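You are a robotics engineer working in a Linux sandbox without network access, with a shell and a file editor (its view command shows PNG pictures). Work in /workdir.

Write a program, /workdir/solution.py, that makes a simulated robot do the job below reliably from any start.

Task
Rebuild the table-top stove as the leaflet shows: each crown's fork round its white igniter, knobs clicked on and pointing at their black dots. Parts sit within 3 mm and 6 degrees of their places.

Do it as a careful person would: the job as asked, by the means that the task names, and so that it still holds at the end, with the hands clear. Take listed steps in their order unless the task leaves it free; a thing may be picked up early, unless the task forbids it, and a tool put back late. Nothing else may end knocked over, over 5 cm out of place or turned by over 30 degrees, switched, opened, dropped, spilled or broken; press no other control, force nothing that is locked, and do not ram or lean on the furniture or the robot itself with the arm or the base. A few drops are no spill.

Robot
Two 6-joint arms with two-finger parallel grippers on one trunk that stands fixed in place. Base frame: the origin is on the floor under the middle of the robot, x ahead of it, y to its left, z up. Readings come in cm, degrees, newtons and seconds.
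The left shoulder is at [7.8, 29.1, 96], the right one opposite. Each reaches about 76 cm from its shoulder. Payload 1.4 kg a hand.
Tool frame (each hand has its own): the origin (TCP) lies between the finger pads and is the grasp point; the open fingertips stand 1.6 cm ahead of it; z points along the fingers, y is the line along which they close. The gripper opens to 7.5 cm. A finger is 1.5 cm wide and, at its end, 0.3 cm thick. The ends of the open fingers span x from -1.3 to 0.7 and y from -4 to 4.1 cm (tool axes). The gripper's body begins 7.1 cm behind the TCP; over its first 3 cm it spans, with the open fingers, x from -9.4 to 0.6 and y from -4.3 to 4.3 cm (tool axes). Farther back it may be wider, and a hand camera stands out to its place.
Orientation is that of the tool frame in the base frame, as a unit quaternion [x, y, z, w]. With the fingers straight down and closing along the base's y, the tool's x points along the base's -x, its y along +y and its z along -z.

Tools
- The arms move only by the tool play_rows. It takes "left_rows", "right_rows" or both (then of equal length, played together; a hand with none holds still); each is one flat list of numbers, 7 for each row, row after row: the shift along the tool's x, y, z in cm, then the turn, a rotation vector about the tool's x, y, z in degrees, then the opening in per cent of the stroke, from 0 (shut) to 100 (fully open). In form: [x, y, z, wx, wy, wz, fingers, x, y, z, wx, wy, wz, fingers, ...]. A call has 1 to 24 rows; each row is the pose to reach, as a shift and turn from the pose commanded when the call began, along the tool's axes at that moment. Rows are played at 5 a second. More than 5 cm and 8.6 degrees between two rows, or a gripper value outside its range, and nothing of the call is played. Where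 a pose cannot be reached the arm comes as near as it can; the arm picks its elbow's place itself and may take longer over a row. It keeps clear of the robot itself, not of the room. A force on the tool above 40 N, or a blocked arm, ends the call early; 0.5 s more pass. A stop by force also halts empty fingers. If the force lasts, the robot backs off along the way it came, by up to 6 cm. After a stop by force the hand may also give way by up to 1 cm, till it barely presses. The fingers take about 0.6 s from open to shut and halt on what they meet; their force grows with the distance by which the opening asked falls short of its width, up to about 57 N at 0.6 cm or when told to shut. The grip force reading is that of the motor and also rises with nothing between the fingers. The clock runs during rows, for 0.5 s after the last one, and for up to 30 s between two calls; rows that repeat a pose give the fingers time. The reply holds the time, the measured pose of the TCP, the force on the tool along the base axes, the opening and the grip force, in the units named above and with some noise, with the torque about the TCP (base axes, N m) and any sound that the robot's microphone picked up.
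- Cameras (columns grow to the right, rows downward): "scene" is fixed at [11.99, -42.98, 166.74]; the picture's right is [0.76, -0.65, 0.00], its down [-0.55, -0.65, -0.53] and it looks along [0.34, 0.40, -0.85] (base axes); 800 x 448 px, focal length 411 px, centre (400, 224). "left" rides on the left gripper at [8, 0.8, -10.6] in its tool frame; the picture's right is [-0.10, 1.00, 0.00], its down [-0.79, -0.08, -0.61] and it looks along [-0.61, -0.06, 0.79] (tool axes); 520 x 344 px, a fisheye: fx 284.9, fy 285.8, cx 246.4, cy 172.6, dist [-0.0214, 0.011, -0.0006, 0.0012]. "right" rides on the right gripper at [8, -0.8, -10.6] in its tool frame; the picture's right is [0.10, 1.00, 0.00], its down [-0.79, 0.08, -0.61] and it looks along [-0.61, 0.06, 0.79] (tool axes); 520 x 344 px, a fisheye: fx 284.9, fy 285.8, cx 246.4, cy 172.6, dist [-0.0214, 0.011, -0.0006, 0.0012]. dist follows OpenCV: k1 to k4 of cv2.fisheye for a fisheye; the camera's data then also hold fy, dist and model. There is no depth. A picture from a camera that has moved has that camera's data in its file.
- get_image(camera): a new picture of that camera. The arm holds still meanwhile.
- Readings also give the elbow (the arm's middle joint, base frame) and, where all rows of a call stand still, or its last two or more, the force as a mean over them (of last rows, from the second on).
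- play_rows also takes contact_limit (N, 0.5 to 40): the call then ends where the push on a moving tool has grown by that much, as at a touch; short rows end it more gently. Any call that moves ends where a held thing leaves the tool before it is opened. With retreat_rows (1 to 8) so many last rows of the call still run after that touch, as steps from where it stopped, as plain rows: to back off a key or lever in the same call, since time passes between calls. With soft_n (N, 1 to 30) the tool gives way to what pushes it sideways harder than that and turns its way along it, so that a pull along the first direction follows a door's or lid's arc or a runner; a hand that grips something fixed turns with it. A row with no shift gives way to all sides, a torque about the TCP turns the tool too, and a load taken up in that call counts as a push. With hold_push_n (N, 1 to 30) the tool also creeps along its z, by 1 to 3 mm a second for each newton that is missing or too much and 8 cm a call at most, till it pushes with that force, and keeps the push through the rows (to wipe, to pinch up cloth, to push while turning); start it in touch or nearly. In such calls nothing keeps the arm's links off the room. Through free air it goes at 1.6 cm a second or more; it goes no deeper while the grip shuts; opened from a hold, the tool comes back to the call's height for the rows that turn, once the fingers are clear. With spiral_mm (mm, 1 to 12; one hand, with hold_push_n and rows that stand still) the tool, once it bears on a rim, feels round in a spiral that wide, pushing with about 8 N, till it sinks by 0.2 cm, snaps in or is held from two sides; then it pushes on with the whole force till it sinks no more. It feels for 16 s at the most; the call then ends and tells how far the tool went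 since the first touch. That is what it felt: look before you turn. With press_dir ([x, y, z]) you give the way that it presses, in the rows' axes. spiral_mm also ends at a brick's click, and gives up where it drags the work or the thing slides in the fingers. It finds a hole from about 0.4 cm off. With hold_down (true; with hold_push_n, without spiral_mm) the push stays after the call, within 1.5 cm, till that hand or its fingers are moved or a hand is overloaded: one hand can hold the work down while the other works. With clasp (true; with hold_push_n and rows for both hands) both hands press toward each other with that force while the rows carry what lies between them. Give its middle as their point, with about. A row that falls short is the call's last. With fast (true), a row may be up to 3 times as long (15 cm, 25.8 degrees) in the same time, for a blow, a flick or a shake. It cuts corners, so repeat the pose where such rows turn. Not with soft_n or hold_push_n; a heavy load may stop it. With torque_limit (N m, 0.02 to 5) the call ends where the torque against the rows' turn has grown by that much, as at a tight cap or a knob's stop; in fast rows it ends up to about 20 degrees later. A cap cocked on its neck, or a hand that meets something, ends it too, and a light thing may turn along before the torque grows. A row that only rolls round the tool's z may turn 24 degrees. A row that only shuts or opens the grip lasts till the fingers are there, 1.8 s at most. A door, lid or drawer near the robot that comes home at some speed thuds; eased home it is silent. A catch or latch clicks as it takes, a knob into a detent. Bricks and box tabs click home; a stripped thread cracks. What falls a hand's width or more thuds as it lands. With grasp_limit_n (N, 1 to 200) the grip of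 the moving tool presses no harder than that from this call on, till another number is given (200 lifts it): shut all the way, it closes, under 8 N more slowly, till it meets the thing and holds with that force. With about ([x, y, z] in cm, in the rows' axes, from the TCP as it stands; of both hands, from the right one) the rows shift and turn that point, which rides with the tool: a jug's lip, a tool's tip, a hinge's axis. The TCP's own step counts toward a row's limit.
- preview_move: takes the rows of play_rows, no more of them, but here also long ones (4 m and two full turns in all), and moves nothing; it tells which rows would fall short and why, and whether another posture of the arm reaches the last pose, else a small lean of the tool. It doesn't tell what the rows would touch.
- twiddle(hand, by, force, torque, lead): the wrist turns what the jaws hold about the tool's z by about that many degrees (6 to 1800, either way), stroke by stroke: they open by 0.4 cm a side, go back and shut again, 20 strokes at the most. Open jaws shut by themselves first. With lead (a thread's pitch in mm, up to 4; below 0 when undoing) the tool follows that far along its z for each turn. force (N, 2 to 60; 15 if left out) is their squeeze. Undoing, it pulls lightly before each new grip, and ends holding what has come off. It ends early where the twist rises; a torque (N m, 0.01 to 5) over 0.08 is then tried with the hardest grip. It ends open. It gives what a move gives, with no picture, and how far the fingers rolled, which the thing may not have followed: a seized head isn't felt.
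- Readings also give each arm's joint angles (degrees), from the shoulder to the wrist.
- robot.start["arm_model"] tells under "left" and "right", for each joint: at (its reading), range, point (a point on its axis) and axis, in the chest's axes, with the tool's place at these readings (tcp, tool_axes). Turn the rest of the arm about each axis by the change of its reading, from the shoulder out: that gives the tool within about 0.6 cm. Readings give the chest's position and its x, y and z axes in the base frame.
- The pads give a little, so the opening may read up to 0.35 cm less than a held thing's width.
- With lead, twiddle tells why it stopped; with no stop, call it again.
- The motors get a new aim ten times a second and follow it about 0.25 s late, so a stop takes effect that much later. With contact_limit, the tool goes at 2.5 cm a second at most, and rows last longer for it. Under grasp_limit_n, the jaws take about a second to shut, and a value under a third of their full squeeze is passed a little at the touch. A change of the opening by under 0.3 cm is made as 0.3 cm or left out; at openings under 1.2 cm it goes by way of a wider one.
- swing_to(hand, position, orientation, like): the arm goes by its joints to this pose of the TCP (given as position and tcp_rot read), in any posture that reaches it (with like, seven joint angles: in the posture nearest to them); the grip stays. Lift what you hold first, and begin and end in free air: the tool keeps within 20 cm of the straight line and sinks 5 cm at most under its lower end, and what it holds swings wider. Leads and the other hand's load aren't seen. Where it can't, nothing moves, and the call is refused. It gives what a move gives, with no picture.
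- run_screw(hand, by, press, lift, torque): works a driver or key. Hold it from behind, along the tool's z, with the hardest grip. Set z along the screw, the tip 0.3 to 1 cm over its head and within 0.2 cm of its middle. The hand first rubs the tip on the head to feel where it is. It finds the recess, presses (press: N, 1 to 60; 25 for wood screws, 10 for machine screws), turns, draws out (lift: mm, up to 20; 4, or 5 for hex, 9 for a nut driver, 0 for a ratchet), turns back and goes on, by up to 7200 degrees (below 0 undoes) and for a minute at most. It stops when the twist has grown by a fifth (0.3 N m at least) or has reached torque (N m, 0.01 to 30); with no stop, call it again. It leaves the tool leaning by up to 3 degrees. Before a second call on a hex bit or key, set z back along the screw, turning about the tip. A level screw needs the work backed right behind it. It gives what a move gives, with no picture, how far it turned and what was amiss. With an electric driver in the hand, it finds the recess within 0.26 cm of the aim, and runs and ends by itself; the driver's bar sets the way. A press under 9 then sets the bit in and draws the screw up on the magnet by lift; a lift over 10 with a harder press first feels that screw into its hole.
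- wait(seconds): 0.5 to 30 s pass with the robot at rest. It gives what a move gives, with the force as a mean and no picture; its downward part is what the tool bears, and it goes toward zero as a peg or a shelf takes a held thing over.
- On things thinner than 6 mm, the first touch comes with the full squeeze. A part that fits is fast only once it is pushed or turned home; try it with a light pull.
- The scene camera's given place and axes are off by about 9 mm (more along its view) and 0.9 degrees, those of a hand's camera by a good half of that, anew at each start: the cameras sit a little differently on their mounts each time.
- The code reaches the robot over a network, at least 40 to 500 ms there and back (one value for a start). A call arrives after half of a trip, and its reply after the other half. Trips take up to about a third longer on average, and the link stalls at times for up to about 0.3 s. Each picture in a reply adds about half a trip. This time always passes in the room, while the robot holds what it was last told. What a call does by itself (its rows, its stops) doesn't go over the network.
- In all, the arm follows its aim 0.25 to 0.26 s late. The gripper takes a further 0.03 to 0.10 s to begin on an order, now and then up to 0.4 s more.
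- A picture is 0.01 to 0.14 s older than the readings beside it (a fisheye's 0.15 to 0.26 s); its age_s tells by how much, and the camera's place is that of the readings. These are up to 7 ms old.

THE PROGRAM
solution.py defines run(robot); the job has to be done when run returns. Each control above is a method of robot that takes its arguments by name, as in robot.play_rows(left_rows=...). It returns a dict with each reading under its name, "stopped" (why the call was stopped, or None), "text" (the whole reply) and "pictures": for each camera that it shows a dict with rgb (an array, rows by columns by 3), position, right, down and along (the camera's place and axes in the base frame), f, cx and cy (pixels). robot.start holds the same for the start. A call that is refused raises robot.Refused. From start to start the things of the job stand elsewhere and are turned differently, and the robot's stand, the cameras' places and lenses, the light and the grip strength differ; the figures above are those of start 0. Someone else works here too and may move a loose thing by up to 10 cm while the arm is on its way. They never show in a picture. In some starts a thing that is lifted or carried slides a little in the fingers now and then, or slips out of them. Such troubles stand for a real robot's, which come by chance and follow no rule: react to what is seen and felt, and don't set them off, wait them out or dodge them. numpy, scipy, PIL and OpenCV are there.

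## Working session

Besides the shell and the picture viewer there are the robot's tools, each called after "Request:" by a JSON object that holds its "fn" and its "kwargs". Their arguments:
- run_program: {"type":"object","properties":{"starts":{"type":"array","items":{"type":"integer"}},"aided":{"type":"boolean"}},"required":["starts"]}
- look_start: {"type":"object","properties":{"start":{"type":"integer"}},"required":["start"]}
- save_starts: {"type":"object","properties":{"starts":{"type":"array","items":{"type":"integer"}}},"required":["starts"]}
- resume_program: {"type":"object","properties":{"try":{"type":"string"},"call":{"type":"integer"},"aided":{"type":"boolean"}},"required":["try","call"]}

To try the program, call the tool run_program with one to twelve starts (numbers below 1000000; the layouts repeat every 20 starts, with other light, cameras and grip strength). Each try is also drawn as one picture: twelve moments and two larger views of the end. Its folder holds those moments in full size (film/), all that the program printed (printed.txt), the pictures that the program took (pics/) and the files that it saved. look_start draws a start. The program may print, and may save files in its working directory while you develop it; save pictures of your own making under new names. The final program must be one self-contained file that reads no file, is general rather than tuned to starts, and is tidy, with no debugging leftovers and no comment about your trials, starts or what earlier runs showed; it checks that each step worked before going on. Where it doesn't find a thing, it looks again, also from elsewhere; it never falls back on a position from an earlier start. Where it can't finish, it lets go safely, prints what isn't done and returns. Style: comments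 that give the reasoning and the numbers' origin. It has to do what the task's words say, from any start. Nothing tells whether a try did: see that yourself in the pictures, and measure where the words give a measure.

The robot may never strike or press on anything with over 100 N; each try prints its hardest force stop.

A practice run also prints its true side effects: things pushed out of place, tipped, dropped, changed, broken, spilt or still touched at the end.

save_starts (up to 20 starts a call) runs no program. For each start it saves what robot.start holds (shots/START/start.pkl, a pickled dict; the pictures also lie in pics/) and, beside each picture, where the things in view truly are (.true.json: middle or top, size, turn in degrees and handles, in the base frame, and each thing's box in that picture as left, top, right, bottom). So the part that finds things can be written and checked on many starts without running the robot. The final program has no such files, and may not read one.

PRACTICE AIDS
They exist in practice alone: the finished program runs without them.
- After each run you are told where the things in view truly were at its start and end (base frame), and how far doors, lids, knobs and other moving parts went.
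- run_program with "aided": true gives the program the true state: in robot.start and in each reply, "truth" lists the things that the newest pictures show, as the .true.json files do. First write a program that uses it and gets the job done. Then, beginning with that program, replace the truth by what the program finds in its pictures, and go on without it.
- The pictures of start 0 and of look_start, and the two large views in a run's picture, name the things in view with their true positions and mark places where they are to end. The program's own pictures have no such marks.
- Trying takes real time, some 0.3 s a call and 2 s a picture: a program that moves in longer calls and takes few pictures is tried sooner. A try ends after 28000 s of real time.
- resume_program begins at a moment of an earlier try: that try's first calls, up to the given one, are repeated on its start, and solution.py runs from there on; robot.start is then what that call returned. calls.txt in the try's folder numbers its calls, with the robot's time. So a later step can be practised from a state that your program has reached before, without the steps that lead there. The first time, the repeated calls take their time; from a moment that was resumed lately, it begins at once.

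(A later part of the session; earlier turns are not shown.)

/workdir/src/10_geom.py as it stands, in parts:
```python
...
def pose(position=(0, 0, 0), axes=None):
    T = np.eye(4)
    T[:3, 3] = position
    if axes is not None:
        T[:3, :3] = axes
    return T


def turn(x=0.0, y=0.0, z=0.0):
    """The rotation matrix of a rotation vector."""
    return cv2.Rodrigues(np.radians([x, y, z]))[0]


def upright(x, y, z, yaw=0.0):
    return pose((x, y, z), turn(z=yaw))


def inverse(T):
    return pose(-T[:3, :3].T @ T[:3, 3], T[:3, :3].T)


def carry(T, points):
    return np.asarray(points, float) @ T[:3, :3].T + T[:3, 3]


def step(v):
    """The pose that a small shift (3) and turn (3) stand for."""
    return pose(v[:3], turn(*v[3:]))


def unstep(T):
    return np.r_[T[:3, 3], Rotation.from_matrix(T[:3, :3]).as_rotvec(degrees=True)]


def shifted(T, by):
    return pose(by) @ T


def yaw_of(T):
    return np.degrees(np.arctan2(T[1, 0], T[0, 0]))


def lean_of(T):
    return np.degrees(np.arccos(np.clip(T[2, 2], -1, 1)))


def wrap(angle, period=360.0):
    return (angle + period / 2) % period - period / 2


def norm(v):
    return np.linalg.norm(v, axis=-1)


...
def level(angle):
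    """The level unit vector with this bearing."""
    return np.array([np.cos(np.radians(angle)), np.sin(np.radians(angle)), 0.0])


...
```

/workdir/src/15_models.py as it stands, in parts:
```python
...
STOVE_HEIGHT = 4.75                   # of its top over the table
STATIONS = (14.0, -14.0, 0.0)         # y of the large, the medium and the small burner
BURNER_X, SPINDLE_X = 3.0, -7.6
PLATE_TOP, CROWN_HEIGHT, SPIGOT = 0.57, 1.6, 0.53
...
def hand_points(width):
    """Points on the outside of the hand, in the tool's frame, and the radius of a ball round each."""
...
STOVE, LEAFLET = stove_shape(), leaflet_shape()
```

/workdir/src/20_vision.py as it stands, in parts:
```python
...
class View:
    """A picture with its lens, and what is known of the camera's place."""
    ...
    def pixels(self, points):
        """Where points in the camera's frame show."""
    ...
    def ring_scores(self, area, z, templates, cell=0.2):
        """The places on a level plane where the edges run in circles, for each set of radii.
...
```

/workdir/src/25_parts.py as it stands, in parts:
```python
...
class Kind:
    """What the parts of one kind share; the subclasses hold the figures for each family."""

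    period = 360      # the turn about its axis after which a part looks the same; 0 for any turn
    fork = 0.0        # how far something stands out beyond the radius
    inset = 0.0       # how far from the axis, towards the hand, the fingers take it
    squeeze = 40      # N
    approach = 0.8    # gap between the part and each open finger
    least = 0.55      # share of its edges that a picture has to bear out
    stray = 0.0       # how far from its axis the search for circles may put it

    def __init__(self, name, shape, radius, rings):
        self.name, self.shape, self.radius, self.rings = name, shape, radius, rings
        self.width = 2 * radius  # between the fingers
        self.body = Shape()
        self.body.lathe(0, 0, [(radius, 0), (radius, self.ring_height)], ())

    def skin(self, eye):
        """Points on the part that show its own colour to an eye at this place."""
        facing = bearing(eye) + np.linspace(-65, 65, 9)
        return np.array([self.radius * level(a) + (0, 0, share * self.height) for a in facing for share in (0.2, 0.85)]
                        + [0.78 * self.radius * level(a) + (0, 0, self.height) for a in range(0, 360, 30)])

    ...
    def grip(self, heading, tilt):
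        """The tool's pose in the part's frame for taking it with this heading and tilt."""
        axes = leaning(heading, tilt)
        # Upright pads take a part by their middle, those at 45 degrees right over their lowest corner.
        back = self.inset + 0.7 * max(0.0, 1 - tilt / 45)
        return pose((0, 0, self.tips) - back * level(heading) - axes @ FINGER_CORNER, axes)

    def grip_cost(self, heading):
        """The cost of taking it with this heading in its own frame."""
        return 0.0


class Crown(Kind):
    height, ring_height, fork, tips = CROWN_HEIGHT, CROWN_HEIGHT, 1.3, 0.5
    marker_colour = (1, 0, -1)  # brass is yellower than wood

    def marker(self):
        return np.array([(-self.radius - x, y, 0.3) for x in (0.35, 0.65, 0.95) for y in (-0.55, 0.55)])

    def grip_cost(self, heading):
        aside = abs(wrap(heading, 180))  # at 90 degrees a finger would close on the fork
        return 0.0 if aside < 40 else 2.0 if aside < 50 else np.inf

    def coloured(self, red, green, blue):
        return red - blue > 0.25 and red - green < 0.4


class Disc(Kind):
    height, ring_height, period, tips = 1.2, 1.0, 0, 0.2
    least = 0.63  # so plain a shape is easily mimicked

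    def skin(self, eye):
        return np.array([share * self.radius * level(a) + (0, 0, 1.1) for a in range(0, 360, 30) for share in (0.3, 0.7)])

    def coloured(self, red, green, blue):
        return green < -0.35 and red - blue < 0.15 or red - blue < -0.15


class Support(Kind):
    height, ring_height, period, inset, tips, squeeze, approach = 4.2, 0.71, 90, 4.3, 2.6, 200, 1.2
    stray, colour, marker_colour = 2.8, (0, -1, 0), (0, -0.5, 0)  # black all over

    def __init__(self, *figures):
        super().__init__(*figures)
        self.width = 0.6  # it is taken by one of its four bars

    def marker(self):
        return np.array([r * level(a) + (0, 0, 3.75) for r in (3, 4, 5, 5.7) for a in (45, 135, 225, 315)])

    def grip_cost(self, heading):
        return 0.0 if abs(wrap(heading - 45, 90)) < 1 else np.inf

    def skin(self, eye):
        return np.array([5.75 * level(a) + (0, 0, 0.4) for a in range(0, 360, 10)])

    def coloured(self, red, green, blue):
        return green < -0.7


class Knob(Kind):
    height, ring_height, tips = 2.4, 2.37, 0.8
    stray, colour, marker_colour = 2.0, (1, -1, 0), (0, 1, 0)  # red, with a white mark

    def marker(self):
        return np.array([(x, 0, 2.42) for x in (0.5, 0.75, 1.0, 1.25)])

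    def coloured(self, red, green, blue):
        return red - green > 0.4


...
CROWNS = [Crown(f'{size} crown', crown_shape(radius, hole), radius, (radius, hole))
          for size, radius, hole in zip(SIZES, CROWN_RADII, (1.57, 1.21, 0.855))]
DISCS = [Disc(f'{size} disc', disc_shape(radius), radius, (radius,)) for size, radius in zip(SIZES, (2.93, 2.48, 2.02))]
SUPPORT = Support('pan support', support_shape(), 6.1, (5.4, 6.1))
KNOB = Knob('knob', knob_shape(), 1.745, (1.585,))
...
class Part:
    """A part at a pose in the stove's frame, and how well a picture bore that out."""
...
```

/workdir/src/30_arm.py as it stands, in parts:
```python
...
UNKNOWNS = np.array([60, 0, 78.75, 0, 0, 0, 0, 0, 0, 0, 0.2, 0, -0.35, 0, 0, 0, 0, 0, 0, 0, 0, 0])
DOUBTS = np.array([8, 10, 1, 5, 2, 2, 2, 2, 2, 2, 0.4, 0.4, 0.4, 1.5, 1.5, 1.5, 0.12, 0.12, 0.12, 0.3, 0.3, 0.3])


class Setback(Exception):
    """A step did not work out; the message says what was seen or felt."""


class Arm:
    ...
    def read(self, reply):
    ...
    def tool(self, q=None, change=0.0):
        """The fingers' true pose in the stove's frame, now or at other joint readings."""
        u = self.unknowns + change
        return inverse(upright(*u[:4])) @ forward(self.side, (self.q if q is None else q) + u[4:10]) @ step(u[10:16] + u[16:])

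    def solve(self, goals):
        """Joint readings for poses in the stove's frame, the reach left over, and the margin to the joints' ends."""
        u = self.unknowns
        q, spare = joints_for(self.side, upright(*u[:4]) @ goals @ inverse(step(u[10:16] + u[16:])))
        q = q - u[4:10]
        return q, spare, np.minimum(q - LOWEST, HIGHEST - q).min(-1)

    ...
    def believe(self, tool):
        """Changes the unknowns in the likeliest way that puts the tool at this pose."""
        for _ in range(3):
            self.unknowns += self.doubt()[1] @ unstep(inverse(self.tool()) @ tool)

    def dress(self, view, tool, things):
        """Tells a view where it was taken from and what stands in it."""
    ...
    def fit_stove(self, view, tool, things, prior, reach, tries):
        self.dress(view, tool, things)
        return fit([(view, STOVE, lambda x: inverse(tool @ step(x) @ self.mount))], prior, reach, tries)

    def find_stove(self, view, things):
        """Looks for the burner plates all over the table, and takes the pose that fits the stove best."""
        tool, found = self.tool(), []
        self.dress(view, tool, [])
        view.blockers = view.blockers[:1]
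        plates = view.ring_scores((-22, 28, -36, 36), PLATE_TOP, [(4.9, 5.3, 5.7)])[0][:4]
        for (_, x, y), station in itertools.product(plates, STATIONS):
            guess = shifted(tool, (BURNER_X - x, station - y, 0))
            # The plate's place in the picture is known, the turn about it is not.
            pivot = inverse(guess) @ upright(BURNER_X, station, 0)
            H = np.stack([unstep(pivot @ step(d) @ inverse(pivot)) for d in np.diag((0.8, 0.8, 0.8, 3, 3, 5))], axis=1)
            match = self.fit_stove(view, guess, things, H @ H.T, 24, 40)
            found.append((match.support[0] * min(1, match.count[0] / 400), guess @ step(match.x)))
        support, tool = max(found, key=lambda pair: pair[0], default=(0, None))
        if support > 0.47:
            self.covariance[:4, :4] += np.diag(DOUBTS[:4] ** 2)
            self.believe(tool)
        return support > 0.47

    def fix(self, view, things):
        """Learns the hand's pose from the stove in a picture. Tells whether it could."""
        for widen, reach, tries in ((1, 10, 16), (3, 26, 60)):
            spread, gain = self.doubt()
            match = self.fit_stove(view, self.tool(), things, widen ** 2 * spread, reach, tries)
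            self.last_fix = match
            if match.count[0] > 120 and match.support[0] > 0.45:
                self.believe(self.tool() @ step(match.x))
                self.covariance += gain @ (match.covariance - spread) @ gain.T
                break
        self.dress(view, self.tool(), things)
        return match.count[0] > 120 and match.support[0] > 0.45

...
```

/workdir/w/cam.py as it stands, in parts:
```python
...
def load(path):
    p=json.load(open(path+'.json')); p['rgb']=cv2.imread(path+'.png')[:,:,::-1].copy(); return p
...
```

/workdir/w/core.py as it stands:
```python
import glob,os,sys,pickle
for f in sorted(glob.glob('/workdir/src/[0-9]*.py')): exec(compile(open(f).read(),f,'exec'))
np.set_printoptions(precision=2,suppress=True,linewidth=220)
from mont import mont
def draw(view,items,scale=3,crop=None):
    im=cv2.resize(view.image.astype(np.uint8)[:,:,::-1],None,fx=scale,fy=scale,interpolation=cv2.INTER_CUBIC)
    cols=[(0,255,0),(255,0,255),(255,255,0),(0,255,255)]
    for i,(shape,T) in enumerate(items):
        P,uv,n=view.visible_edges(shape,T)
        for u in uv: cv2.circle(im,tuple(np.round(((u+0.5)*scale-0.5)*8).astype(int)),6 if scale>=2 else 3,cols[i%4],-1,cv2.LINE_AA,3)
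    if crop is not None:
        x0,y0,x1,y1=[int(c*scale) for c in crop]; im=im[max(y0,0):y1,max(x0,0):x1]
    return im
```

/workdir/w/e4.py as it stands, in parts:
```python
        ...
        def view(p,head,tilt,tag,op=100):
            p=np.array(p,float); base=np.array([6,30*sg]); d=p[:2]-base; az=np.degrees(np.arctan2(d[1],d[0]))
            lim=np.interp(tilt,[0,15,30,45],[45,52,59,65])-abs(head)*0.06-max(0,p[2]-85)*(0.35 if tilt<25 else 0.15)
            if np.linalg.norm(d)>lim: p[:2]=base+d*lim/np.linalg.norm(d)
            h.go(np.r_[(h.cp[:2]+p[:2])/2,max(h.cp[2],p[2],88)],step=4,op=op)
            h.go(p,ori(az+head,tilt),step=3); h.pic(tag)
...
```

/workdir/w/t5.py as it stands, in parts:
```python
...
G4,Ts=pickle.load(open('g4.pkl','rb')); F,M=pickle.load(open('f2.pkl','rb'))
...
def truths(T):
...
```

```bash
cd /workdir && ls src && sed -i 's/match.support\[0\] > 0.52/match.support[0] > 0.45/g; s/support > 0.5:/support > 0.47:/; s/return support > 0.5$/return support > 0.47/' src/30_arm.py && cd w && cat > t11.py <<'EOF'
from t5 import *
class R: pass
ims=[]
for run in sorted(glob.glob('../runs/006_*')):
    L=pickle.load(open(run+'/log.pkl','rb'))
    rob=R(); rob.start=pickle.load(open('../shots/%s/start.pkl'%run.split('start')[1],'rb'))
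    for h in('left','right'):
        a=Arm(rob,h)
        for e in L:
            if 'pic' in e and e.get('hand')==h and e['tag'] in('high','high2'):
                a.read(e['r']); v=View(e['pic']); T,sup,cnt=Ts[run,h,e['tag']]
                a.dress(v,a.tool(),[]); v.blockers=v.blockers[:1]
                pl=v.ring_scores((-22,28,-36,36),PLATE_TOP,[(4.9,5.3,5.7)])[0][:8]
                tp=v.pixels(carry(T@pose((.146,0,0)),[(3,y,.57) for y in STATIONS]))
                print(run[-7:],h,e['tag'],[(round(float(s),2),int(norm(v.pixels(carry(v.room,(x,y,.57)))-tp).min())) for s,x,y in pl],unstep(inverse(v.room)@T))
                if run.endswith('9') and h=='left': ims.append(draw(v,[(STOVE,T@pose((.146,0,0)))],1.5))
cv2.imwrite('a.png',np.hstack(ims))
EOF
python t11.py
```

```text
00_head.py
10_geom.py
12_kin.py
15_models.py
20_vision.py
25_parts.py
30_arm.py
_start1 left high [(0.48, 88), (0.46, 1), (0.41, 56), (0.37, 1), (0.29, 58), (0.27, 176), (0.26, 106), (0.21, 81)] [-2.35 -7.55 -1.42  0.47  2.94 -1.58]
_start1 left high2 [(0.41, 98), (0.4, 1), (0.31, 46), (0.3, 60), (0.26, 57), (0.25, 72), (0.25, 110), (0.24, 1)] [-1.84 -7.25 -1.27  0.35  3.09 -1.44]
_start1 right high [(0.78, 129), (0.52, 0), (0.51, 46), (0.51, 60), (0.37, 1), (0.36, 53), (0.36, 57), (0.32, 56)] [-0.8  -6.2   0.36  1.75 -0.23  1.66]
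_start1 right high2 [(0.73, 145), (0.54, 49), (0.52, 1), (0.49, 72), (0.48, 66), (0.43, 80), (0.41, 0), (0.22, 76)] [-0.82 -6.33  0.31  1.79 -0.13  1.63]
start13 left high [(0.68, 59), (0.49, 1), (0.44, 1), (0.44, 1), (0.37, 52), (0.36, 65), (0.32, 91), (0.25, 77)] [-4.74  9.39 -0.67  0.57  1.43 -0.04]
start13 left high2 [(0.54, 2), (0.54, 61), (0.48, 1), (0.39, 1), (0.28, 92), (0.28, 54), (0.27, 69), (0.26, 94)] [-4.53  9.42 -0.38  0.56  1.42 -0.12]
start13 right high [(0.75, 122), (0.52, 0), (0.43, 1), (0.3, 54), (0.3, 56), (0.3, 110), (0.3, 85), (0.26, 59)] [-4.04  9.3  -0.19 -0.77  0.05  1.67]
start13 right high2 [(0.53, 1), (0.5, 136), (0.49, 65), (0.45, 63), (0.31, 117), (0.3, 113), (0.3, 91), (0.3, 97)] [-3.93  9.18 -0.2  -0.63  0.07  1.32]
_start2 left high [(0.74, 49), (0.52, 0), (0.46, 1), (0.44, 50), (0.43, 52), (0.41, 97), (0.38, 1), (0.36, 61)] [-3.05  5.77  0.08  1.07 -0.46 -0.59]
_start2 left high2 [(0.68, 50), (0.64, 1), (0.54, 0), (0.44, 2), (0.43, 111), (0.34, 50), (0.28, 62), (0.28, 96)] [-3.29  5.4   0.16  0.74 -0.9  -0.34]
_start2 right high [(0.65, 102), (0.55, 0), (0.4, 1), (0.35, 58), (0.3, 54), (0.29, 55), (0.29, 53), (0.26, 64)] [-4.32  6.68  0.21  1.18  0.4   1.71]
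_start2 right high2 [(0.62, 114), (0.51, 68), (0.5, 67), (0.47, 1), (0.42, 1), (0.41, 53), (0.29, 141), (0.27, 113)] [-3.92  6.24  0.21  1.41  0.33  1.51]
_start4 left high [(0.59, 93), (0.41, 1), (0.41, 44), (0.41, 52), (0.4, 1), (0.4, 59), (0.39, 68), (0.33, 1)] [-4.99  0.29 -0.69  0.3   1.49 -0.36]
_start4 left high2 [(0.65, 44), (0.56, 105), (0.49, 0), (0.44, 1), (0.41, 1), (0.36, 109), (0.35, 86), (0.27, 54)] [-4.84  0.25 -0.44  0.13  1.57 -0.41]
_start4 right high [(0.57, 124), (0.53, 1), (0.48, 2), (0.47, 104), (0.29, 49), (0.28, 55), (0.28, 0), (0.27, 77)] [-4.28 -1.36 -0.61  0.87  1.72 -4.83]
_start4 right high2 [(0.59, 137), (0.48, 2), (0.43, 79), (0.41, 117), (0.4, 74), (0.38, 0), (0.38, 1), (0.38, 37)] [-4.5  -0.91 -0.42  0.95  1.97 -5.06]
_start7 left high [(0.73, 109), (0.53, 173), (0.46, 0), (0.34, 0), (0.28, 52), (0.27, 43), (0.26, 43), (0.25, 37)] [ 5.12 -5.71  1.01 -1.24 -1.46 -1.23]
_start7 left high2 [(0.7, 123), (0.56, 0), (0.26, 48), (0.25, 50), (0.25, 36), (0.23, 50), (0.23, 78), (0.23, 43)] [ 5.12 -5.3   1.05 -1.3  -1.15 -1.12]
_start7 right high [(0.77, 137), (0.61, 75), (0.57, 70), (0.52, 0), (0.28, 49), (0.27, 44), (0.26, 134), (0.26, 2)] [ 6.11 -3.21  0.95 -0.2  -2.15  1.43]
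_start7 right high2 [(0.77, 81), (0.76, 155), (0.7, 76), (0.49, 1), (0.3, 2), (0.3, 98), (0.27, 56), (0.26, 42)] [ 5.77 -3.08  0.93  0.12 -1.54  1.2 ]
_start9 left high [(0.48, 105), (0.46, 43), (0.44, 2), (0.41, 1), (0.38, 148), (0.36, 47), (0.29, 3), (0.27, 41)] [  3.68 -12.95  -2.2   -0.21   3.73  -4.84]
_start9 left high2 [(0.44, 4), (0.44, 118), (0.36, 34), (0.27, 41), (0.27, 55), (0.26, 174), (0.25, 99), (0.24, 91)] [  4.15 -12.59  -1.76   0.14   3.91  -4.2 ]
_start9 right high [(0.71, 130), (0.64, 72), (0.54, 1), (0.39, 39), (0.3, 1), (0.29, 49), (0.28, 17), (0.25, 46)] [  6.17 -13.14  -0.62  -0.45   1.02  -2.37]
_start9 right high2 [(0.64, 150), (0.59, 80), (0.49, 1), (0.28, 49), (0.25, 57), (0.24, 1), (0.23, 8), (0.22, 56)] [  6.01 -12.58  -0.45  -0.23   0.89  -1.86]
```

View /workdir/w/a.png

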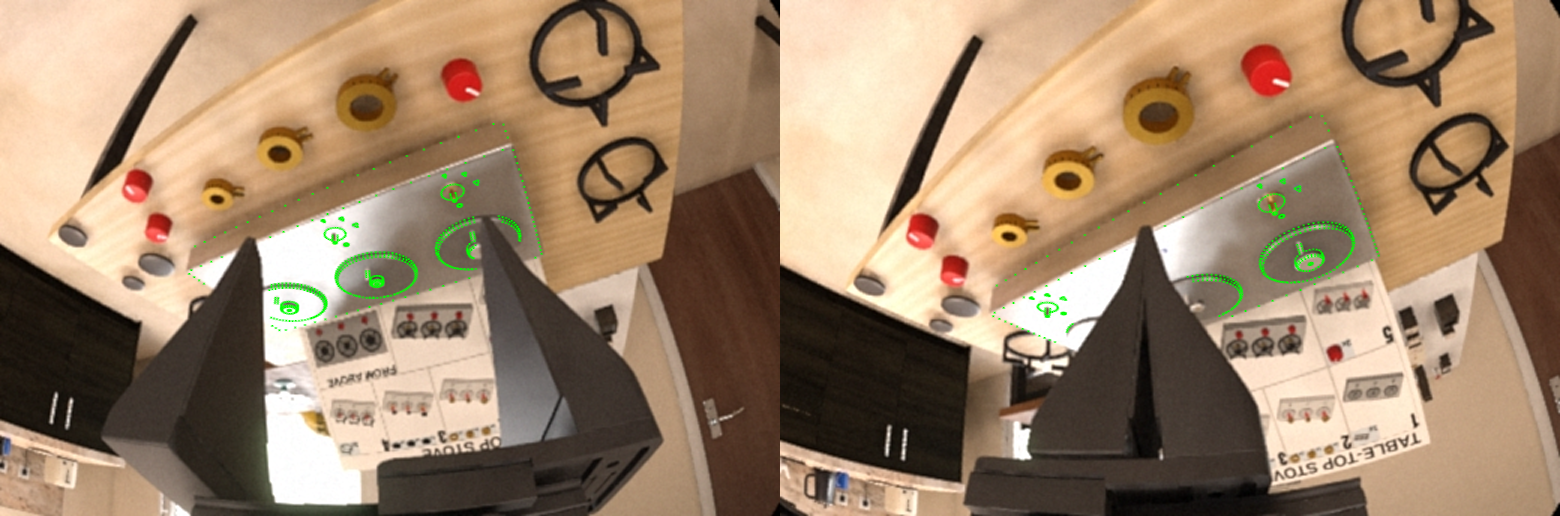

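```bash
cd /workdir && python - <<'EOF'
p='src/30_arm.py'; s=open(p).read()
a=s.index('    def find_stove'); b=s.index('    def fix(')
s=s[:a]+'''    def find_stove(self, view, things):
        """Looks for the burner plates all over the table, and takes the pose that fits the stove best."""
        def improve(tool, station):
            # The plate's place in the picture is known, the turn about it is not.
            pivot = inverse(tool) @ upright(BURNER_X, station, 0)
            H = np.stack([unstep(pivot @ step(d) @ inverse(pivot)) for d in np.diag((0.8, 0.8, 1, 3, 3, 4))], axis=1)
            match = self.fit_stove(view, tool, things, H @ H.T, 22, 20)
            return match.support[0] * min(1, match.count[0] / 400), tool @ step(match.x), station

        tool = self.tool()
        self.dress(view, tool, [])
        view.blockers = view.blockers[:1]
        plates = view.ring_scores((-22, 28, -36, 36), PLATE_TOP, [(4.9, 5.3, 5.7)])[0][:6]
        found = [improve(upright(BURNER_X, station, 0, yaw) @ pose((-x, -y, 0)) @ tool, station)
                 for (_, x, y), station, yaw in itertools.product(plates, STATIONS, (-4, 4))]
        for count in (6, 3):
            found = [improve(*guess[1:]) for guess in sorted(found, key=lambda guess: -guess[0])[:count]]
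        support, tool, _ = max(found, key=lambda guess: guess[0], default=(0, None, 0))
        if support > STOVE_SEEN:
            self.covariance[:4, :4] += np.diag(DOUBTS[:4] ** 2)
            self.believe(tool)
        return support > STOVE_SEEN

'''+s[b:]
s=s.replace("match.support[0] > 0.45","match.support[0] > STOVE_SEEN")
s=s.replace('''class Setback''','''STOVE_SEEN = 0.46  # share of the stove's edges: a right fit finds 0.5 to 0.8, a wrong one about 0.3


class Setback''').replace("0.3, 0.3, 0.3])\n\n\nSTOVE_SEEN","0.3, 0.3, 0.3])\nSTOVE_SEEN")
open(p,'w').write(s)
EOF
cd w && cat > t12.py <<'EOF'
from t5 import *
import time
class R: pass
for run in sorted(glob.glob('../runs/006_*')):
    L=pickle.load(open(run+'/log.pkl','rb'))
    rob=R(); rob.start=pickle.load(open('../shots/%s/start.pkl'%run.split('start')[1],'rb'))
    for h in('left','right'):
        out=[]
        for e in L:
            if 'pic' in e and e.get('hand')==h and e['tag'] in('high','high2','v1'):
                a=Arm(rob,h); a.read(e['r']); v=View(e['pic']); T,sup,cnt=Ts[run,h,e['tag']]; t0=time.time()
                ok=a.find_stove(v,[]); a.fix(v,[])
                out.append((ok,round(norm(unstep(inverse(v.room)@T@pose((.146,0,0)))[:3]),1),round(time.time()-t0,1)))
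        print(run,h,[(bool(a),float(b),c) for a,b,c in out])
EOF
python t12.py
```

```text
../runs/006_start1 left [(True, 0.1, 1.8), (True, 0.1, 1.8), (True, 0.0, 1.6)]
../runs/006_start1 right [(True, 0.1, 1.9), (True, 0.1, 1.8), (True, 0.0, 1.7)]
../runs/006_start13 left [(True, 0.1, 2.2), (True, 0.1, 2.2), (True, 0.0, 1.8)]
../runs/006_start13 right [(True, 0.2, 2.0), (True, 0.1, 1.8), (True, 0.2, 1.8)]
../runs/006_start2 left [(True, 0.1, 2.2), (True, 0.1, 2.2), (True, 0.1, 1.9)]
../runs/006_start2 right [(True, 0.2, 2.0), (True, 0.1, 1.9), (True, 0.0, 1.8)]
../runs/006_start4 left [(True, 0.1, 2.1), (True, 0.1, 2.2), (True, 0.0, 2.0)]
../runs/006_start4 right [(True, 0.1, 2.1), (True, 0.1, 2.0), (True, 0.0, 1.8)]
../runs/006_start7 left [(True, 0.1, 1.9), (True, 0.2, 2.0), (True, 0.0, 1.8)]
../runs/006_start7 right [(True, 0.2, 2.0), (True, 0.1, 2.1), (True, 0.0, 1.9)]
../runs/006_start9 left [(True, 0.2, 1.9), (True, 0.1, 1.7), (True, 0.0, 1.8)]
../runs/006_start9 right [(True, 0.2, 2.1), (True, 0.1, 2.2), (True, 0.0, 2.0)]
```

```bash
cd /workdir && python - <<'EOF'
p='src/25_parts.py'; s=open(p).read()
s=s.replace('''    squeeze = 40      # N
''','''    push = 6          # N that seat it
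''')
s=s.replace('''    height, ring_height, period, inset, tips, squeeze, approach = 4.2, 0.71, 90, 4.3, 2.6, 200, 1.2
''','''    height, ring_height, period, inset, tips, approach = 4.2, 0.71, 90, 4.3, 2.6, 1.2
    seat, entries = (BURNER_X, 0.0), (PLATE_TOP,)
''')
s=s.replace('''    marker_colour = (1, 0, -1)  # brass is yellower than wood
''','''    seat, entries = (BURNER_X, PLATE_TOP), (1.53, 0.78)  # the igniter comes first, then the boss
    marker_colour = (1, 0, -1)  # brass is yellower than wood
''')
s=s.replace('''    least = 0.63 ''','''    seat, entries = (BURNER_X, PLATE_TOP + CROWN_HEIGHT - SPIGOT), (SPIGOT,)
    least = 0.63 ''')
s=s.replace('''    height, ring_height, tips = 2.4, 2.37, 0.8
''','''    height, ring_height, tips, push = 2.4, 2.37, 0.8, 31  # a push fit takes up to 25 N
    seat, entries = (SPINDLE_X, 0.18), (1.18,)
''')
s=s.replace('''    """What the parts of one kind share; the subclasses hold the figures for each family."""
''','''    """What the parts of one kind share; the subclasses hold the figures for each family.

    tips is the height over the part's foot at which the fingers end, seat the x and z of its foot
    when it is home, and entries the heights over the seat at which it can catch on something.
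    """
''')
s=s.replace('''    def skin(self, eye):
        """Points on the part that show''','''    def home(self, station):
        return upright(self.seat[0], station, self.seat[1])

    def skin(self, eye):
        """Points on the part that show''')
open(p,'w').write(s)
EOF
cat > src/40_plan.py <<'EOF'


# ----------------------------------------------------------------------------------------------
# Planning. The burners lie so far out that the fingers have to tilt forward to reach them, and a
# part must be taken with the tilt and the side that its seat will ask for. Where that can't be
# done as the part lies, it is first set down elsewhere or turned, or passed to the other arm.
# ----------------------------------------------------------------------------------------------

HEADINGS, TILTS = np.arange(0, 360, 15), np.arange(0, 56, 4)
HOVER = 4.5    # over a grip: the fingers then clear every part, and the camera sees the part well
REGRASP = 5.0  # the cost of setting a part down on the way
SPOTS = ([(x, y) for x in (-20, -17) for y in range(-28, 29, 4)]
         + [(x, y) for x in (-12, -6, 0) for y in (-35, -30, -26, 26, 30, 35)])  # where parts may be set down
TABLE_TOP = (-24, 30, -42, 42)


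class Obstacles:
    """All that stands on the table, as upright blocks with round corners."""

    def __init__(self, parts):
        # x, y, half length, half width, corner radius, top
        blocks = [(0, 0, 200, 200, 5, -STOVE_HEIGHT), (-0.15, 0, 10.3, 20.9, 0.5, 0), (24, 0, 9, 21.5, 2, 24)]
        for y in STATIONS:
            blocks += [(BURNER_X, y, 0, 0, 5.33, PLATE_TOP), (SPINDLE_X, y, 0, 0, 0.3, 1.36)]
        for part in parts:
            x, y, z = part.place[:3, 3]
            blocks.append((x, y, 0, 0, part.kind.radius, z + part.kind.height))
            if part.kind.fork:
                blocks.append((*carry(part.place, (-part.kind.radius - 0.6, 0, 0))[:2], 0, 0, 0.9, z + 0.5))
        self.blocks = np.array(blocks)

    def gaps(self, points):
        """The distances from points (..., 3) to each block."""
        b = self.blocks
        aside = norm(np.maximum(np.abs(points[..., None, :2] - b[:, :2]) - b[:, 2:4], 0)) - b[:, 4]
        above = points[..., None, 2] - b[:, 5]
        return np.where((aside > 0) & (above > 0), np.hypot(aside, above), np.maximum(aside, above))

    def round_hand(self, tools, width, floor=-np.inf):
        """The room round the hand at these poses. The fingers may come near what is lower than floor."""
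        points, radii = hand_points(width)
        gaps = self.gaps(points @ np.swapaxes(tools[..., :3, :3], -1, -2) + tools[..., None, :3, 3]) - radii[:, None]
        return np.where((radii[:, None] == 0) & (self.blocks[:, 5] < floor), np.inf, gaps).min((-1, -2))

    def round_part(self, kind, place):
        """The room beside a part that stands at this pose, whatever its turn."""
        higher = self.blocks[:, 5] > place[2, 3] + 0.1
        return self.gaps(place[:3, 3] - (0, 0, 50))[higher].min() - kind.radius - kind.fork

    def round_load(self, part, tools):
        """The room under a held part with the hand at these poses."""
        rim = carry(part.place, [r * (part.kind.radius + part.kind.fork) * level(a) for a in range(0, 360, 30) for r in (0.5, 1)])
        return self.gaps(rim @ np.swapaxes(tools[..., :3, :3], -1, -2) + tools[..., None, :3, 3]).min((-1, -2))


def grip_costs(arm, kind, place, obstacles, grips):
    """How awkward it is for this arm to hold a part at this pose with each grip; inf if it can't."""
    tools = place @ grips
    (q, spare, margin), (_, spare_over, margin_over) = arm.solve(tools), arm.solve(shifted(tools, (0, 0, HOVER)))
    spare, margin = np.minimum(spare, spare_over), np.minimum(margin, margin_over)
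    can = (spare > 0.6) & (margin > 4)
    room = np.zeros(can.shape)
    room[can] = obstacles.round_hand(tools[can], kind.width + 2 * kind.approach, place[2, 3] + 0.6)
    # A stretched arm leaves no play for a part that has slid, and a tilted hand sees it only flatly.
    tilt = 180 - np.degrees(np.arccos(np.clip(tools[..., 2, 2], -1, 1)))
    cost = (1.5 * np.maximum(0, 2.5 - spare) + 0.1 * np.maximum(0, 15 - margin) + 4 * np.maximum(0, 1.6 - room)
            + (tilt / 35) ** 2 + (q[..., 5] / 110) ** 2 + (q[..., 0] / 45) ** 2)
    return np.where(can & (room > 0.35), cost, np.inf)


def spots_for(part, obstacles):
    """Places on the table to set this part down, its own among them, each with a cost."""
    spots = []
    for x, y in [part.place[:2, 3], *SPOTS]:
        spot = upright(x, y, -STOVE_HEIGHT)
        room = obstacles.round_part(part.kind, spot)
        edge = min(x - TABLE_TOP[0], TABLE_TOP[1] - x, y - TABLE_TOP[2], TABLE_TOP[3] - y) - part.kind.radius
        if room > 0.5 and edge > 0:
            spots.append((spot, 0.04 * norm(spot[:2, 3] - part.place[:2, 3]) + max(0, 2 - room) + 0.3 * max(0, 3 - edge)))
    return spots


class Plan:
    """The next move of a part: which arm takes it with which grip, and where it goes."""

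    def __init__(self, cost, part, arm, grip, target, final):
        self.cost, self.part, self.arm, self.grip, self.target, self.final = cost, part, arm, grip, target, final


def plan_for(part, home, arms, obstacles):
    """The cheapest way to bring a part home, with one stop on the way at most. None if there is none."""
    kind, count = part.kind, len(HEADINGS)
    grips = np.array([[kind.grip(heading, tilt) for tilt in TILTS] for heading in HEADINGS])
    sides = np.array([kind.grip_cost(heading) for heading in HEADINGS])[:, None]
    turned = (np.arange(count)[:, None] + np.arange(count)) % count
    alike = np.flatnonzero(HEADINGS % (kind.period or 1) == 0)

    def costs(place):
        """Indexed by arm, by the part's turn from this pose, by heading and by tilt."""
        return np.array([grip_costs(arm, kind, place, obstacles, grips)[turned] for arm in arms])

    def cheapest(total, target, final):
        a, k, h, t = np.unravel_index(total.argmin(), total.shape)
        return Plan(total.min(), part, arms[a], grips[h, t], target @ upright(0, 0, 0, HEADINGS[k]), final)

    take = costs(upright(*part.place[:3, 3], yaw_of(part.place)))[:, :1] + sides
    seat = 2 * costs(home)  # the seat asks for more care than the table
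    seat[:, np.setdiff1d(np.arange(count), alike)] = np.inf
    plans = [cheapest(take + seat, home, True)]
    for spot, cost in spots_for(part, obstacles):
        stop = costs(spot)
        onward = (stop + sides + seat.min(1, keepdims=True)).min((0, 2, 3))
        plans.append(cheapest(take + 0.5 * stop + (onward + cost + REGRASP)[:, None, None], spot, False))
    best = min(plans, key=lambda plan: plan.cost)
    return best if np.isfinite(best.cost) else None
EOF
cd w && cat > t13.py <<'EOF'
from t5 import *
import time,json
class R: pass
def setup(n):
    rob=R(); rob.start=pickle.load(open('../shots/%d/start.pkl'%n,'rb'))
    T={}
    for f in glob.glob('../shots/%d/pics/*.true.json'%n):
        d=json.load(open(f)); d=d if isinstance(d,list) else d.get('things',d)
        for t in d: T[t['name'],tuple(t['centre'])]=t
    T=sorted(T.values(),key=lambda t:'top stove' not in t['name'])
    arms=[Arm(rob,h) for h in('left','right')]
    for a in arms: a.unknowns[:4]=(*T[0]['centre'][:2],78.75,wrap(T[0]['yaw']+90))
    return arms,truths(T)
STEPS=[*zip(CROWNS,STATIONS),*zip(DISCS,STATIONS),*[(k,y) for k in(SUPPORT,KNOB) for y in STATIONS]]
if __name__=='__main__':
  for n in range(20):
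    arms,loose=setup(n); seated=[]; out=[]; t0=time.time()
    for kind,y in STEPS:
        s=''
        for k in range(4):
            pl=[plan_for(p,kind.home(y),arms,Obstacles([o for o in loose+seated if o is not p])) for p in loose if p.kind is kind]
            if not pl: s='unseen'; break
            pl=[p for p in pl if p]
            if not pl: s+='NONE'; break
            p=min(pl,key=lambda p:p.cost); T=p.target@p.grip
            s+='%s%d/%d'%(p.arm.name[0],round(180-lean_of(T)),p.cost)+('' if p.final else '>')
            p.part.place=p.target
            if p.final: loose.remove(p.part); seated.append(p.part); break
        out.append(s)
    print(n,' '.join(out),'%.0fs'%(time.time()-t0))
EOF
python t13.py
```

```text
0 l32/3 l8/10>r36/4 l48/7 r12/10>l36/4 r36/3 r48/8 l32/7 r52/6 l36/4 l12/0 r16/1 r28/3 11s
1 l40/6 r8/9>r32/3 r40/4 r12/12>l40/5 r32/2 r40/4 l32/8 l48/16>r40/6 NONE r32/4 r12/4 l40/7 13s
2 l28/3 l8/10>r32/4 l36/4 r12/9>l24/2 r32/2 r44/7 l20/6 r28/4 l28/2 l12/0 r12/1 r8/8>l12/2 15s
3 l36/4 l0/10>r36/4 r44/6 r12/10>l36/4 r36/3 r44/6 l32/8 r32/4 l48/7 l16/1 r12/1 r24/2 11s
4 l28/2 l4/9>r28/3 r40/5 r12/9>l28/3 r28/2 r40/4 l20/7 r40/5 l48/6 l24/3 r16/3 l28/4 15s
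5 l44/6 r4/10>r32/3 r40/5 r8/12>l44/6 r32/2 r40/4 l36/8 r40/5 l48/7 l24/2 r12/0 r20/1 12s
6 l36/6 r4/9>r28/2 l44/7 r12/9>l28/3 r28/2 r40/4 l24/7 r32/4 l40/4 l0/4 r16/1 r36/6 14s
7 l0/12>l48/6 l12/12>r44/5 r52/18 r12/14>l48/7 r44/5 NONE l44/9 l32/18>r52/10 NONE l24/2 r20/1 r32/3 9s
8 l4/9>l36/3 l4/10>r36/4 r44/6 r12/11>l36/4 r36/3 r44/6 l32/7 r28/4 l40/4 l12/1 r12/0 r24/2 11s
9 NONE r48/7 r16/12>r48/6 NONE r44/4 r48/7 l52/7 r52/8 l44/19>r48/6 l36/4 r20/1 r0/8>r28/2 7s
10 r4/13>l48/6 r4/9>r32/2 r40/4 r48/13 r32/2 r40/4 l44/9 r32/4 l52/11 l28/3 r12/1 r24/1 11s
11 l32/3 r28/8 r32/3 r48/8 r24/1 r32/3 l28/7 r32/4 l40/5 l12/1 r12/0 r0/3 11s
12 l44/5 l12/13>r48/6 l48/12 r16/12>l44/5 r48/6 NONE l44/9 r44/6 l48/6 l32/3 r24/2 l36/5 9s
13 l4/7>l20/1 r36/5 l28/4 r20/9>l24/2 r36/3 l48/9 l16/6 l36/5 r52/9 l12/0 r12/1 l12/2 13s
14 l4/8>l32/3 l0/10>r36/4 l40/6 r16/10>l32/3 r36/3 r48/10 l28/7 l48/11 r44/11 l16/0 r16/1 l20/3 13s
15 r36/13>l40/4 r4/9>r32/3 r40/5 r12/12>l40/5 r32/2 r40/4 l32/8 r28/4 NONE l16/1 r12/0 r20/2 12s
16 l36/4 r28/6 r32/3 r48/7 r24/1 r32/3 l28/7 r32/4 l40/5 l12/4 r20/1 r16/2 13s
17 l20/1 r4/11>r32/3 l28/5 r28/9>l20/1 r32/3 l36/5 l12/6 l36/6 r52/10 l12/1 r12/1 l0/2 13s
18 r48/8 r12/9>r28/2 r36/3 r48/7 r28/2 r36/3 l40/9 r44/7 NONE r28/3 r12/1 r28/4 12s
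19 l36/3 l4/10>r36/4 l44/6 r16/10>l36/4 r36/3 r48/8 l32/8 r44/6 l44/5 l16/1 r12/1 l24/3 12s
```

```bash
cd /workdir/w && cat > t14.py <<'EOF'
from t13 import *
for n,kind,y,seat in((7,DISCS[2],0,3),(7,CROWNS[2],0,0),(9,CROWNS[0],14,0),(9,DISCS[0],14,3),(12,DISCS[2],0,3),(7,SUPPORT,0,8),(15,SUPPORT,0,8),(18,SUPPORT,0,8),(1,SUPPORT,0,8)):
    arms,loose=setup(n); print(n,kind.name,y,arms[0].unknowns[:4])
    seated=[Part(k,k.home(s)) for k,s in STEPS[:seat]]
    O=Obstacles(seated)
    for a in arms:
        hs=[h for h in HEADINGS if np.isfinite(kind.grip_cost(h))]
        h=max(hs,key=lambda h:a.solve(kind.home(y)@kind.grip(h,48))[1])
        if a.solve(kind.home(y)@kind.grip(h,60))[1]<0: continue
        T=np.array([kind.home(y)@kind.grip(h,t) for t in range(40,64,4)])
        print('   ',a.name,h,'spare',a.solve(T)[1],'over',a.solve(shifted(T,(0,0,4.5)))[1],'room',O.round_hand(T,kind.width+1.6,kind.seat[1]+.6))
    if kind is SUPPORT: print('     ',[ (p.place[:2,3].round(1),round(yaw_of(p.place)%90)) for p in loose if p.kind is SUPPORT])
EOF
python t14.py
```

```text
7 small disc 0 [65.3  -3.5  78.75  1.  ]
    left 330 spare [-5.26 -3.66 -2.09 -0.58  0.84  2.15] over [-6.01 -4.36 -2.72 -1.14  0.37  1.78] room [ 5.15  4.1   3.03  1.94  0.84 -0.25]
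    right 15 spare [-2.39 -0.8   0.77  2.28  3.69  5.  ] over [-3.18 -1.54  0.1   1.68  3.19  4.61] room [5.16 4.13 3.09 2.06 1.05 0.09]
7 small crown 0 [65.3  -3.5  78.75  1.  ]
    left 330 spare [-5.16 -3.58 -2.01 -0.52  0.88  2.17] over [-5.86 -4.22 -2.59 -1.01  0.48  1.87] room [ 4.38  3.33  2.26  1.17  0.07 -1.02]
    right 15 spare [-2.29 -0.71  0.85  2.34  3.74  5.02] over [-3.02 -1.39  0.24  1.81  3.31  4.7 ] room [ 4.39  3.36  2.34  1.32  0.36 -0.44]
9 large crown 14 [ 66.1  -12.    78.75  -1.  ]
    left 330 spare [-3.83 -2.26 -0.7   0.79  2.18  3.46] over [-4.55 -2.92 -1.29  0.28  1.76  3.16] room [ 4.38  3.33  2.26  1.17  0.08 -1.01]
    right 30 spare [-5.4  -3.82 -2.26 -0.76  0.64  1.92] over [-6.09 -4.46 -2.83 -1.26  0.24  1.63] room [ 4.38  3.33  2.26  1.17  0.07 -1.02]
9 large disc 14 [ 66.1  -12.    78.75  -1.  ]
    left 330 spare [-3.93 -2.34 -0.78  0.73  2.14  3.44] over [-4.7  -3.06 -1.43  0.15  1.65  3.06] room [ 5.15  4.1   3.03  1.94  0.85 -0.25]
    right 30 spare [-5.5  -3.9  -2.33 -0.82  0.6   1.9 ] over [-6.25 -4.6  -2.96 -1.38  0.13  1.54] room [ 5.15  4.1   3.03  1.94  0.84 -0.25]
12 small disc 0 [65.    4.   78.75  0.  ]
    left 330 spare [-1.91 -0.32  1.25  2.76  4.18  5.48] over [-2.71 -1.06  0.57  2.16  3.67  5.08] room [ 5.15  4.1   3.03  1.94  0.84 -0.25]
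    right 30 spare [-5.26 -3.66 -2.09 -0.58  0.84  2.15] over [-6.01 -4.37 -2.73 -1.14  0.37  1.78] room [ 5.15  4.1   3.03  1.94  0.84 -0.25]
7 pan support 0 [65.3  -3.5  78.75  1.  ]
    left 315 spare [-1.8  -0.26  1.28  2.76  4.15  5.44] over [-2.68 -1.08  0.52  2.08  3.56  4.96] room [1.68 1.72 1.79 1.74 1.52 0.51]
    right 45 spare [0.36 1.84 3.32 4.74 6.08 7.33] over [-0.56  0.97  2.51  4.01  5.45  6.81] room [1.68 1.72 1.79 1.74 1.52 0.51]
      [(array([ 2.4, 34.1]), 21), (array([ 10. , -30.5]), 84), (array([-15.6,  36.3]), 75)]
15 pan support 0 [60.   -6.   78.75  0.  ]
    left 315 spare [1.69 3.26 4.82 6.33 7.75 9.06] over [0.75 2.38 4.01 5.6  7.11 8.54] room [1.68 1.72 1.79 1.74 1.52 0.51]
    right 45 spare [ 6.21  7.7   9.19 10.63 11.99 13.26] over [ 5.17  6.72  8.27  9.8  11.26 12.65] room [1.68 1.72 1.79 1.74 1.52 0.51]
      [(array([18. , 31.3]), 11), (array([  4.9, -33.6]), 69), (array([-13.1,  36.8]), 60)]
18 pan support 0 [ 59.9  -12.2   78.75  -2.  ]
    left 315 spare [-1.6  -0.01  1.56  3.07  4.49  5.8 ] over [-2.47 -0.83  0.8   2.39  3.9   5.32] room [1.68 1.72 1.79 1.74 1.52 0.51]
    right 45 spare [ 7.92  9.37 10.82 12.22 13.55 14.78] over [ 6.83  8.34  9.85 11.34 12.77 14.13] room [1.68 1.72 1.79 1.74 1.52 0.51]
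      [(array([ 4. , 34.4]), 63), (array([ 15.6, -33.4]), 73), (array([-12.9,  35. ]), 81)]
1 pan support 0 [59.4  -7.3  78.75  1.  ]
    left 315 spare [1.66 3.25 4.82 6.34 7.76 9.08] over [0.73 2.37 4.01 5.61 7.14 8.57] room [1.68 1.72 1.79 1.74 1.52 0.51]
    right 45 spare [ 6.96  8.44  9.91 11.33 12.67 13.92] over [ 5.9   7.43  8.97 10.47 11.92 13.3 ] room [1.68 1.72 1.79 1.74 1.52 0.51]
      [(array([ 9.3, 30.5]), 80), (array([ 18.7, -31.4]), 12), (array([-11.4,  37.6]), 17)]
```

```bash
cd /workdir && python - <<'EOF'
p='src/40_plan.py'; s=open(p).read()
s=s.replace("np.arange(0, 56, 4)","np.r_[0:40:5, 40:66:2]")
s=s.replace("(0, 0, 200, 200, 5, -STOVE_HEIGHT)","(20, 0, 43, 200, 5, -STOVE_HEIGHT)")
s=s.replace("can = (spare > 0.6) & (margin > 4)","can = (spare > 0.45) & (margin > 4)")
open(p,'w').write(s)
EOF
cd w && python t13.py
```

```text
0 l35/3 l10/10>r35/4 l48/7 r15/10>l35/3 r35/4 r48/8 l30/7 r52/6 l40/4 l10/0 r15/1 l25/3 15s
1 l40/6 r10/9>r30/3 r40/4 r10/12>l40/5 r30/2 r40/4 l35/8 l48/16>r40/6 NONE r35/4 r15/4 l40/7 18s
2 l25/3 l10/10>r30/3 l35/4 r10/9>l25/2 r30/2 r46/6 l20/6 r30/4 l30/2 l10/0 r10/1 r10/9>l15/2 17s
3 l35/4 l0/10>r35/3 r46/6 r10/10>l35/4 r35/3 r46/5 l30/7 r30/4 l50/7 l15/1 r15/1 r25/3 13s
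4 l25/2 l5/9>r25/2 r40/5 r10/9>l25/3 r25/1 r40/4 l20/7 r40/5 l46/6 l25/3 r15/2 l25/4 14s
5 l44/6 r5/10>r35/3 r42/5 r10/12>l42/6 r35/3 r40/4 l40/8 r40/5 l50/7 l25/3 r10/0 r20/1 12s
6 l35/6 r5/9>r25/2 l44/7 r10/10>l30/3 r25/1 r40/4 l25/7 r35/4 l40/4 l0/4 r15/1 r35/6 14s
7 l0/12>l48/6 l15/12>r44/5 r50/14 r15/13>l48/6 r44/5 r54/8 l44/9 l30/17>r56/9 NONE l25/2 r20/1 r35/3 11s
8 l0/9>l35/3 l5/10>r35/3 r44/6 r10/10>l35/4 r35/3 r46/5 l30/7 r30/4 l40/4 l15/1 r10/0 r25/3 12s
9 r10/20>l62/13 r46/6 r15/12>r48/6 r15/17>l62/11 r44/4 r48/7 l52/10 r54/7 l42/17>r46/6 l35/4 r20/1 r0/7>r25/2 12s
10 r0/13>l48/6 r5/8>r30/2 r40/4 r48/13 r30/2 r40/4 l42/9 r30/4 l54/10 l25/3 r10/1 r25/2 12s
11 l35/4 r30/8 r35/4 r48/8 r25/1 r35/3 l25/7 r30/4 l40/5 l10/1 r10/0 r0/3 13s
12 l44/5 l10/12>r48/6 l50/10 r15/12>l44/5 r48/6 r10/15>l52/9 l42/8 r44/6 l48/6 l35/4 r25/2 l35/5 14s
13 l5/7>l20/1 r35/5 l30/4 r20/9>l25/2 r35/3 r50/7 l15/6 l35/5 r50/9 l10/0 r15/1 l10/2 16s
14 l5/8>l30/3 l0/10>r35/4 l40/6 r15/10>l30/3 r35/4 r48/10 l30/7 l46/10 r44/11 l15/0 r15/1 l20/3 16s
15 r35/13>l40/4 r5/10>r30/3 r42/5 r10/12>l40/5 r35/3 r40/4 l35/8 r30/4 l58/18 l20/2 r10/0 r20/2 16s
16 l35/4 r30/6 r30/3 r46/6 r25/1 r30/3 l30/8 r30/4 l42/5 l15/4 r20/1 r15/2 15s
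17 l20/1 r5/12>r35/3 l30/5 r30/9>l20/1 r35/3 l35/5 l15/6 l40/6 r52/10 l10/1 r10/1 l0/2 16s
18 r48/8 r10/9>r30/2 r35/4 r48/7 r30/2 r35/3 l40/9 r46/7 r58/18 r30/3 r10/1 r30/6 14s
19 l35/3 l0/10>r35/4 l44/6 r10/10>l35/4 r35/3 r48/8 l30/7 r42/5 l44/5 l15/1 r15/1 l25/3 15s
```

```bash
cd /workdir/w && cat > t14.py <<'EOF'
from t13 import *
for n in (1,7,15,18,9):
    arms,loose=setup(n); print(n,arms[0].unknowns[:4])
    seated=[Part(k,k.home(s)) for k,s in STEPS[:6]]
    for p in loose:
      if p.kind is not SUPPORT: continue
      O=Obstacles(seated+[o for o in loose if o is not p and o.kind in(KNOB,)]); kind=SUPPORT
      for a in arms:
        hs=[h for h in HEADINGS if np.isfinite(kind.grip_cost(h))]
        h=max(hs,key=lambda h:a.solve(p.place@kind.grip(h,48))[1])
        if a.solve(p.place@kind.grip(h,64))[1]<-3: continue
        T=np.array([p.place@kind.grip(h,t) for t in range(44,72,4)])
        print('   ',p.place[:2,3],a.name,round(wrap(h+yaw_of(p.place))),'over',a.solve(shifted(T,(0,0,4.5)))[1],'margin',a.solve(T)[2].round(),'room',O.round_hand(T,kind.width+2.4,-4.1))
EOF
python t14.py
```

```text
1 [59.4  -7.3  78.75  1.  ]
    [ 9.33 30.54] left 35 over [3.15 4.3  5.43 6.51 7.55 8.53 9.44] margin [44. 50. 49. 46. 43. 40. 37.] room [ 0.11 -0.96 -2.05 -2.15 -2.15 -2.15 -2.15]
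    [ 18.65 -31.43] right -33 over [-3.76 -2.32 -0.93  0.38  1.6   2.71  3.7 ] margin [ 0.  0.  0. 17. 29. 37. 42.] room [-1.47 -1.76 -2.05 -2.15 -2.15 -2.15 -2.15]
    [-11.45  37.61] left -28 over [26.59 28.01 29.39 30.72 31.95 33.08 34.05] margin [37. 34. 31. 28. 25. 23. 18.] room [ 4.87  3.81  2.75  1.69  0.63 -0.38 -1.08]
    [-11.45  37.61] right 62 over [-1.82 -0.25  1.26  2.68  4.    5.19  6.24] margin [ 0.  6. 28. 38. 45. 49. 49.] room [ 3.01  2.22  1.56  1.11  0.51 -0.59 -1.68]
7 [65.3  -3.5  78.75  1.  ]
    [ 2.39 34.06] left -24 over [ 8.27  9.74 11.16 12.5  13.75 14.88 15.87] margin [65. 66. 64. 62. 61. 54. 46.] room [ 4.86  3.79  2.7   1.6   0.51 -0.59 -1.68]
    [  9.97 -30.48] right 39 over [-4.22 -3.08 -1.96 -0.88  0.16  1.13  2.04] margin [ 0.  0.  0.  0. 12. 24. 31.] room [ 4.86  3.79  2.7   1.6   0.51 -0.59 -1.68]
    [-15.57  36.28] left 30 over [24.75 26.17 27.54 28.85 30.08 31.2  32.17] margin [42. 38. 35. 32. 30. 28. 22.] room [6.05 5.28 4.56 3.91 3.35 2.93 2.68]
    [-15.57  36.28] right 30 over [-6.41 -4.96 -3.56 -2.25 -1.02  0.1   1.09] margin [ 0.  0.  0.  0.  0.  3. 21.] room [6.05 5.28 4.56 3.91 3.35 2.93 2.68]
15 [60.   -6.   78.75  0.  ]
    [18.  31.3] left -34 over [-3.65 -2.27 -0.94  0.32  1.5   2.58  3.54] margin [ 0.  0.  0. 16. 28. 36. 41.] room [ 4.86  3.79  2.7   1.6   0.51 -0.59 -1.68]
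    [  4.9 -33.6] right 24 over [ 7.94  9.26 10.55 11.77 12.92 13.98 14.93] margin [61. 58. 55. 53. 50. 48. 46.] room [ 4.86  3.79  2.7   1.6   0.51 -0.59 -1.68]
    [-13.1  36.8] left 15 over [28.96 30.59 32.19 33.7  35.1  36.34 37.38] margin [31. 27. 24. 21. 18. 13.  2.] room [5.88 5.1  4.36 3.69 3.11 2.66 2.38]
    [-13.1  36.8] right 15 over [-7.   -5.81 -4.65 -3.53 -2.46 -1.46 -0.55] margin [0. 0. 0. 0. 0. 0. 0.] room [5.88 5.1  4.36 3.69 3.11 2.66 2.38]
18 [ 59.9  -12.2   78.75  -2.  ]
    [ 4.   34.36] left 18 over [ 9.68 11.15 12.57 13.91 15.16 16.29 17.28] margin [68. 66. 64. 62. 59. 51. 43.] room [ 4.86  3.79  2.7   1.6   0.51 -0.59 -1.68]
    [ 4.   34.36] right 18 over [-9.3  -7.87 -6.49 -5.18 -3.96 -2.85 -1.86] margin [0. 0. 0. 0. 0. 0. 0.] room [ 4.86  3.79  2.7   1.6   0.51 -0.59 -1.68]
    [ 15.57 -33.38] right 28 over [-3.55 -2.33 -1.14  0.    1.09  2.1   3.02] margin [ 0.  0.  0. 11. 25. 33. 38.] room [ 4.86  3.79  2.7   1.6   0.51 -0.59 -1.68]
    [-12.93  34.97] left 36 over [21.41 22.41 23.39 24.34 25.25 26.12 26.95] margin [50. 48. 44. 40. 37. 33. 29.] room [ 4.86  3.8   2.74  1.67  0.6  -0.43 -1.16]
    [-12.93  34.97] right 36 over [ 2.36  3.88  5.35  6.73  8.01  9.17 10.19] margin [38. 47. 54. 56. 57. 57. 54.] room [ 4.86  3.8   2.74  1.67  0.6  -0.43 -1.16]
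9 [ 66.1  -12.    78.75  -1.  ]
    [ 4.4  34.58] left 33 over [1.11 2.34 3.54 4.69 5.78 6.8  7.72] margin [29. 38. 45. 49. 46. 44. 41.] room [ 1.1   0.55  0.44  0.44  0.44 -0.59 -1.68]
    [  6.87 -32.39] right 25 over [-0.75  0.52  1.76  2.95  4.07  5.11  6.04] margin [ 0. 22. 33. 40. 46. 46. 44.] room [ 4.86  3.79  2.7   1.6   0.51 -0.59 -1.68]
    [-14.86  31.85] left -5 over [23.85 25.51 27.11 28.63 30.03 31.27 32.33] margin [44. 40. 37. 33. 31. 21. 12.] room [7.39 6.82 6.3  5.83 5.43 5.11 4.88]
    [-14.86  31.85] right 85 over [-0.69  0.58  1.82  3.    4.12  5.16  6.09] margin [ 0. 22. 33. 41. 47. 46. 44.] room [ 2.97  2.62  2.26  1.6   0.51 -0.59 -1.68]
```

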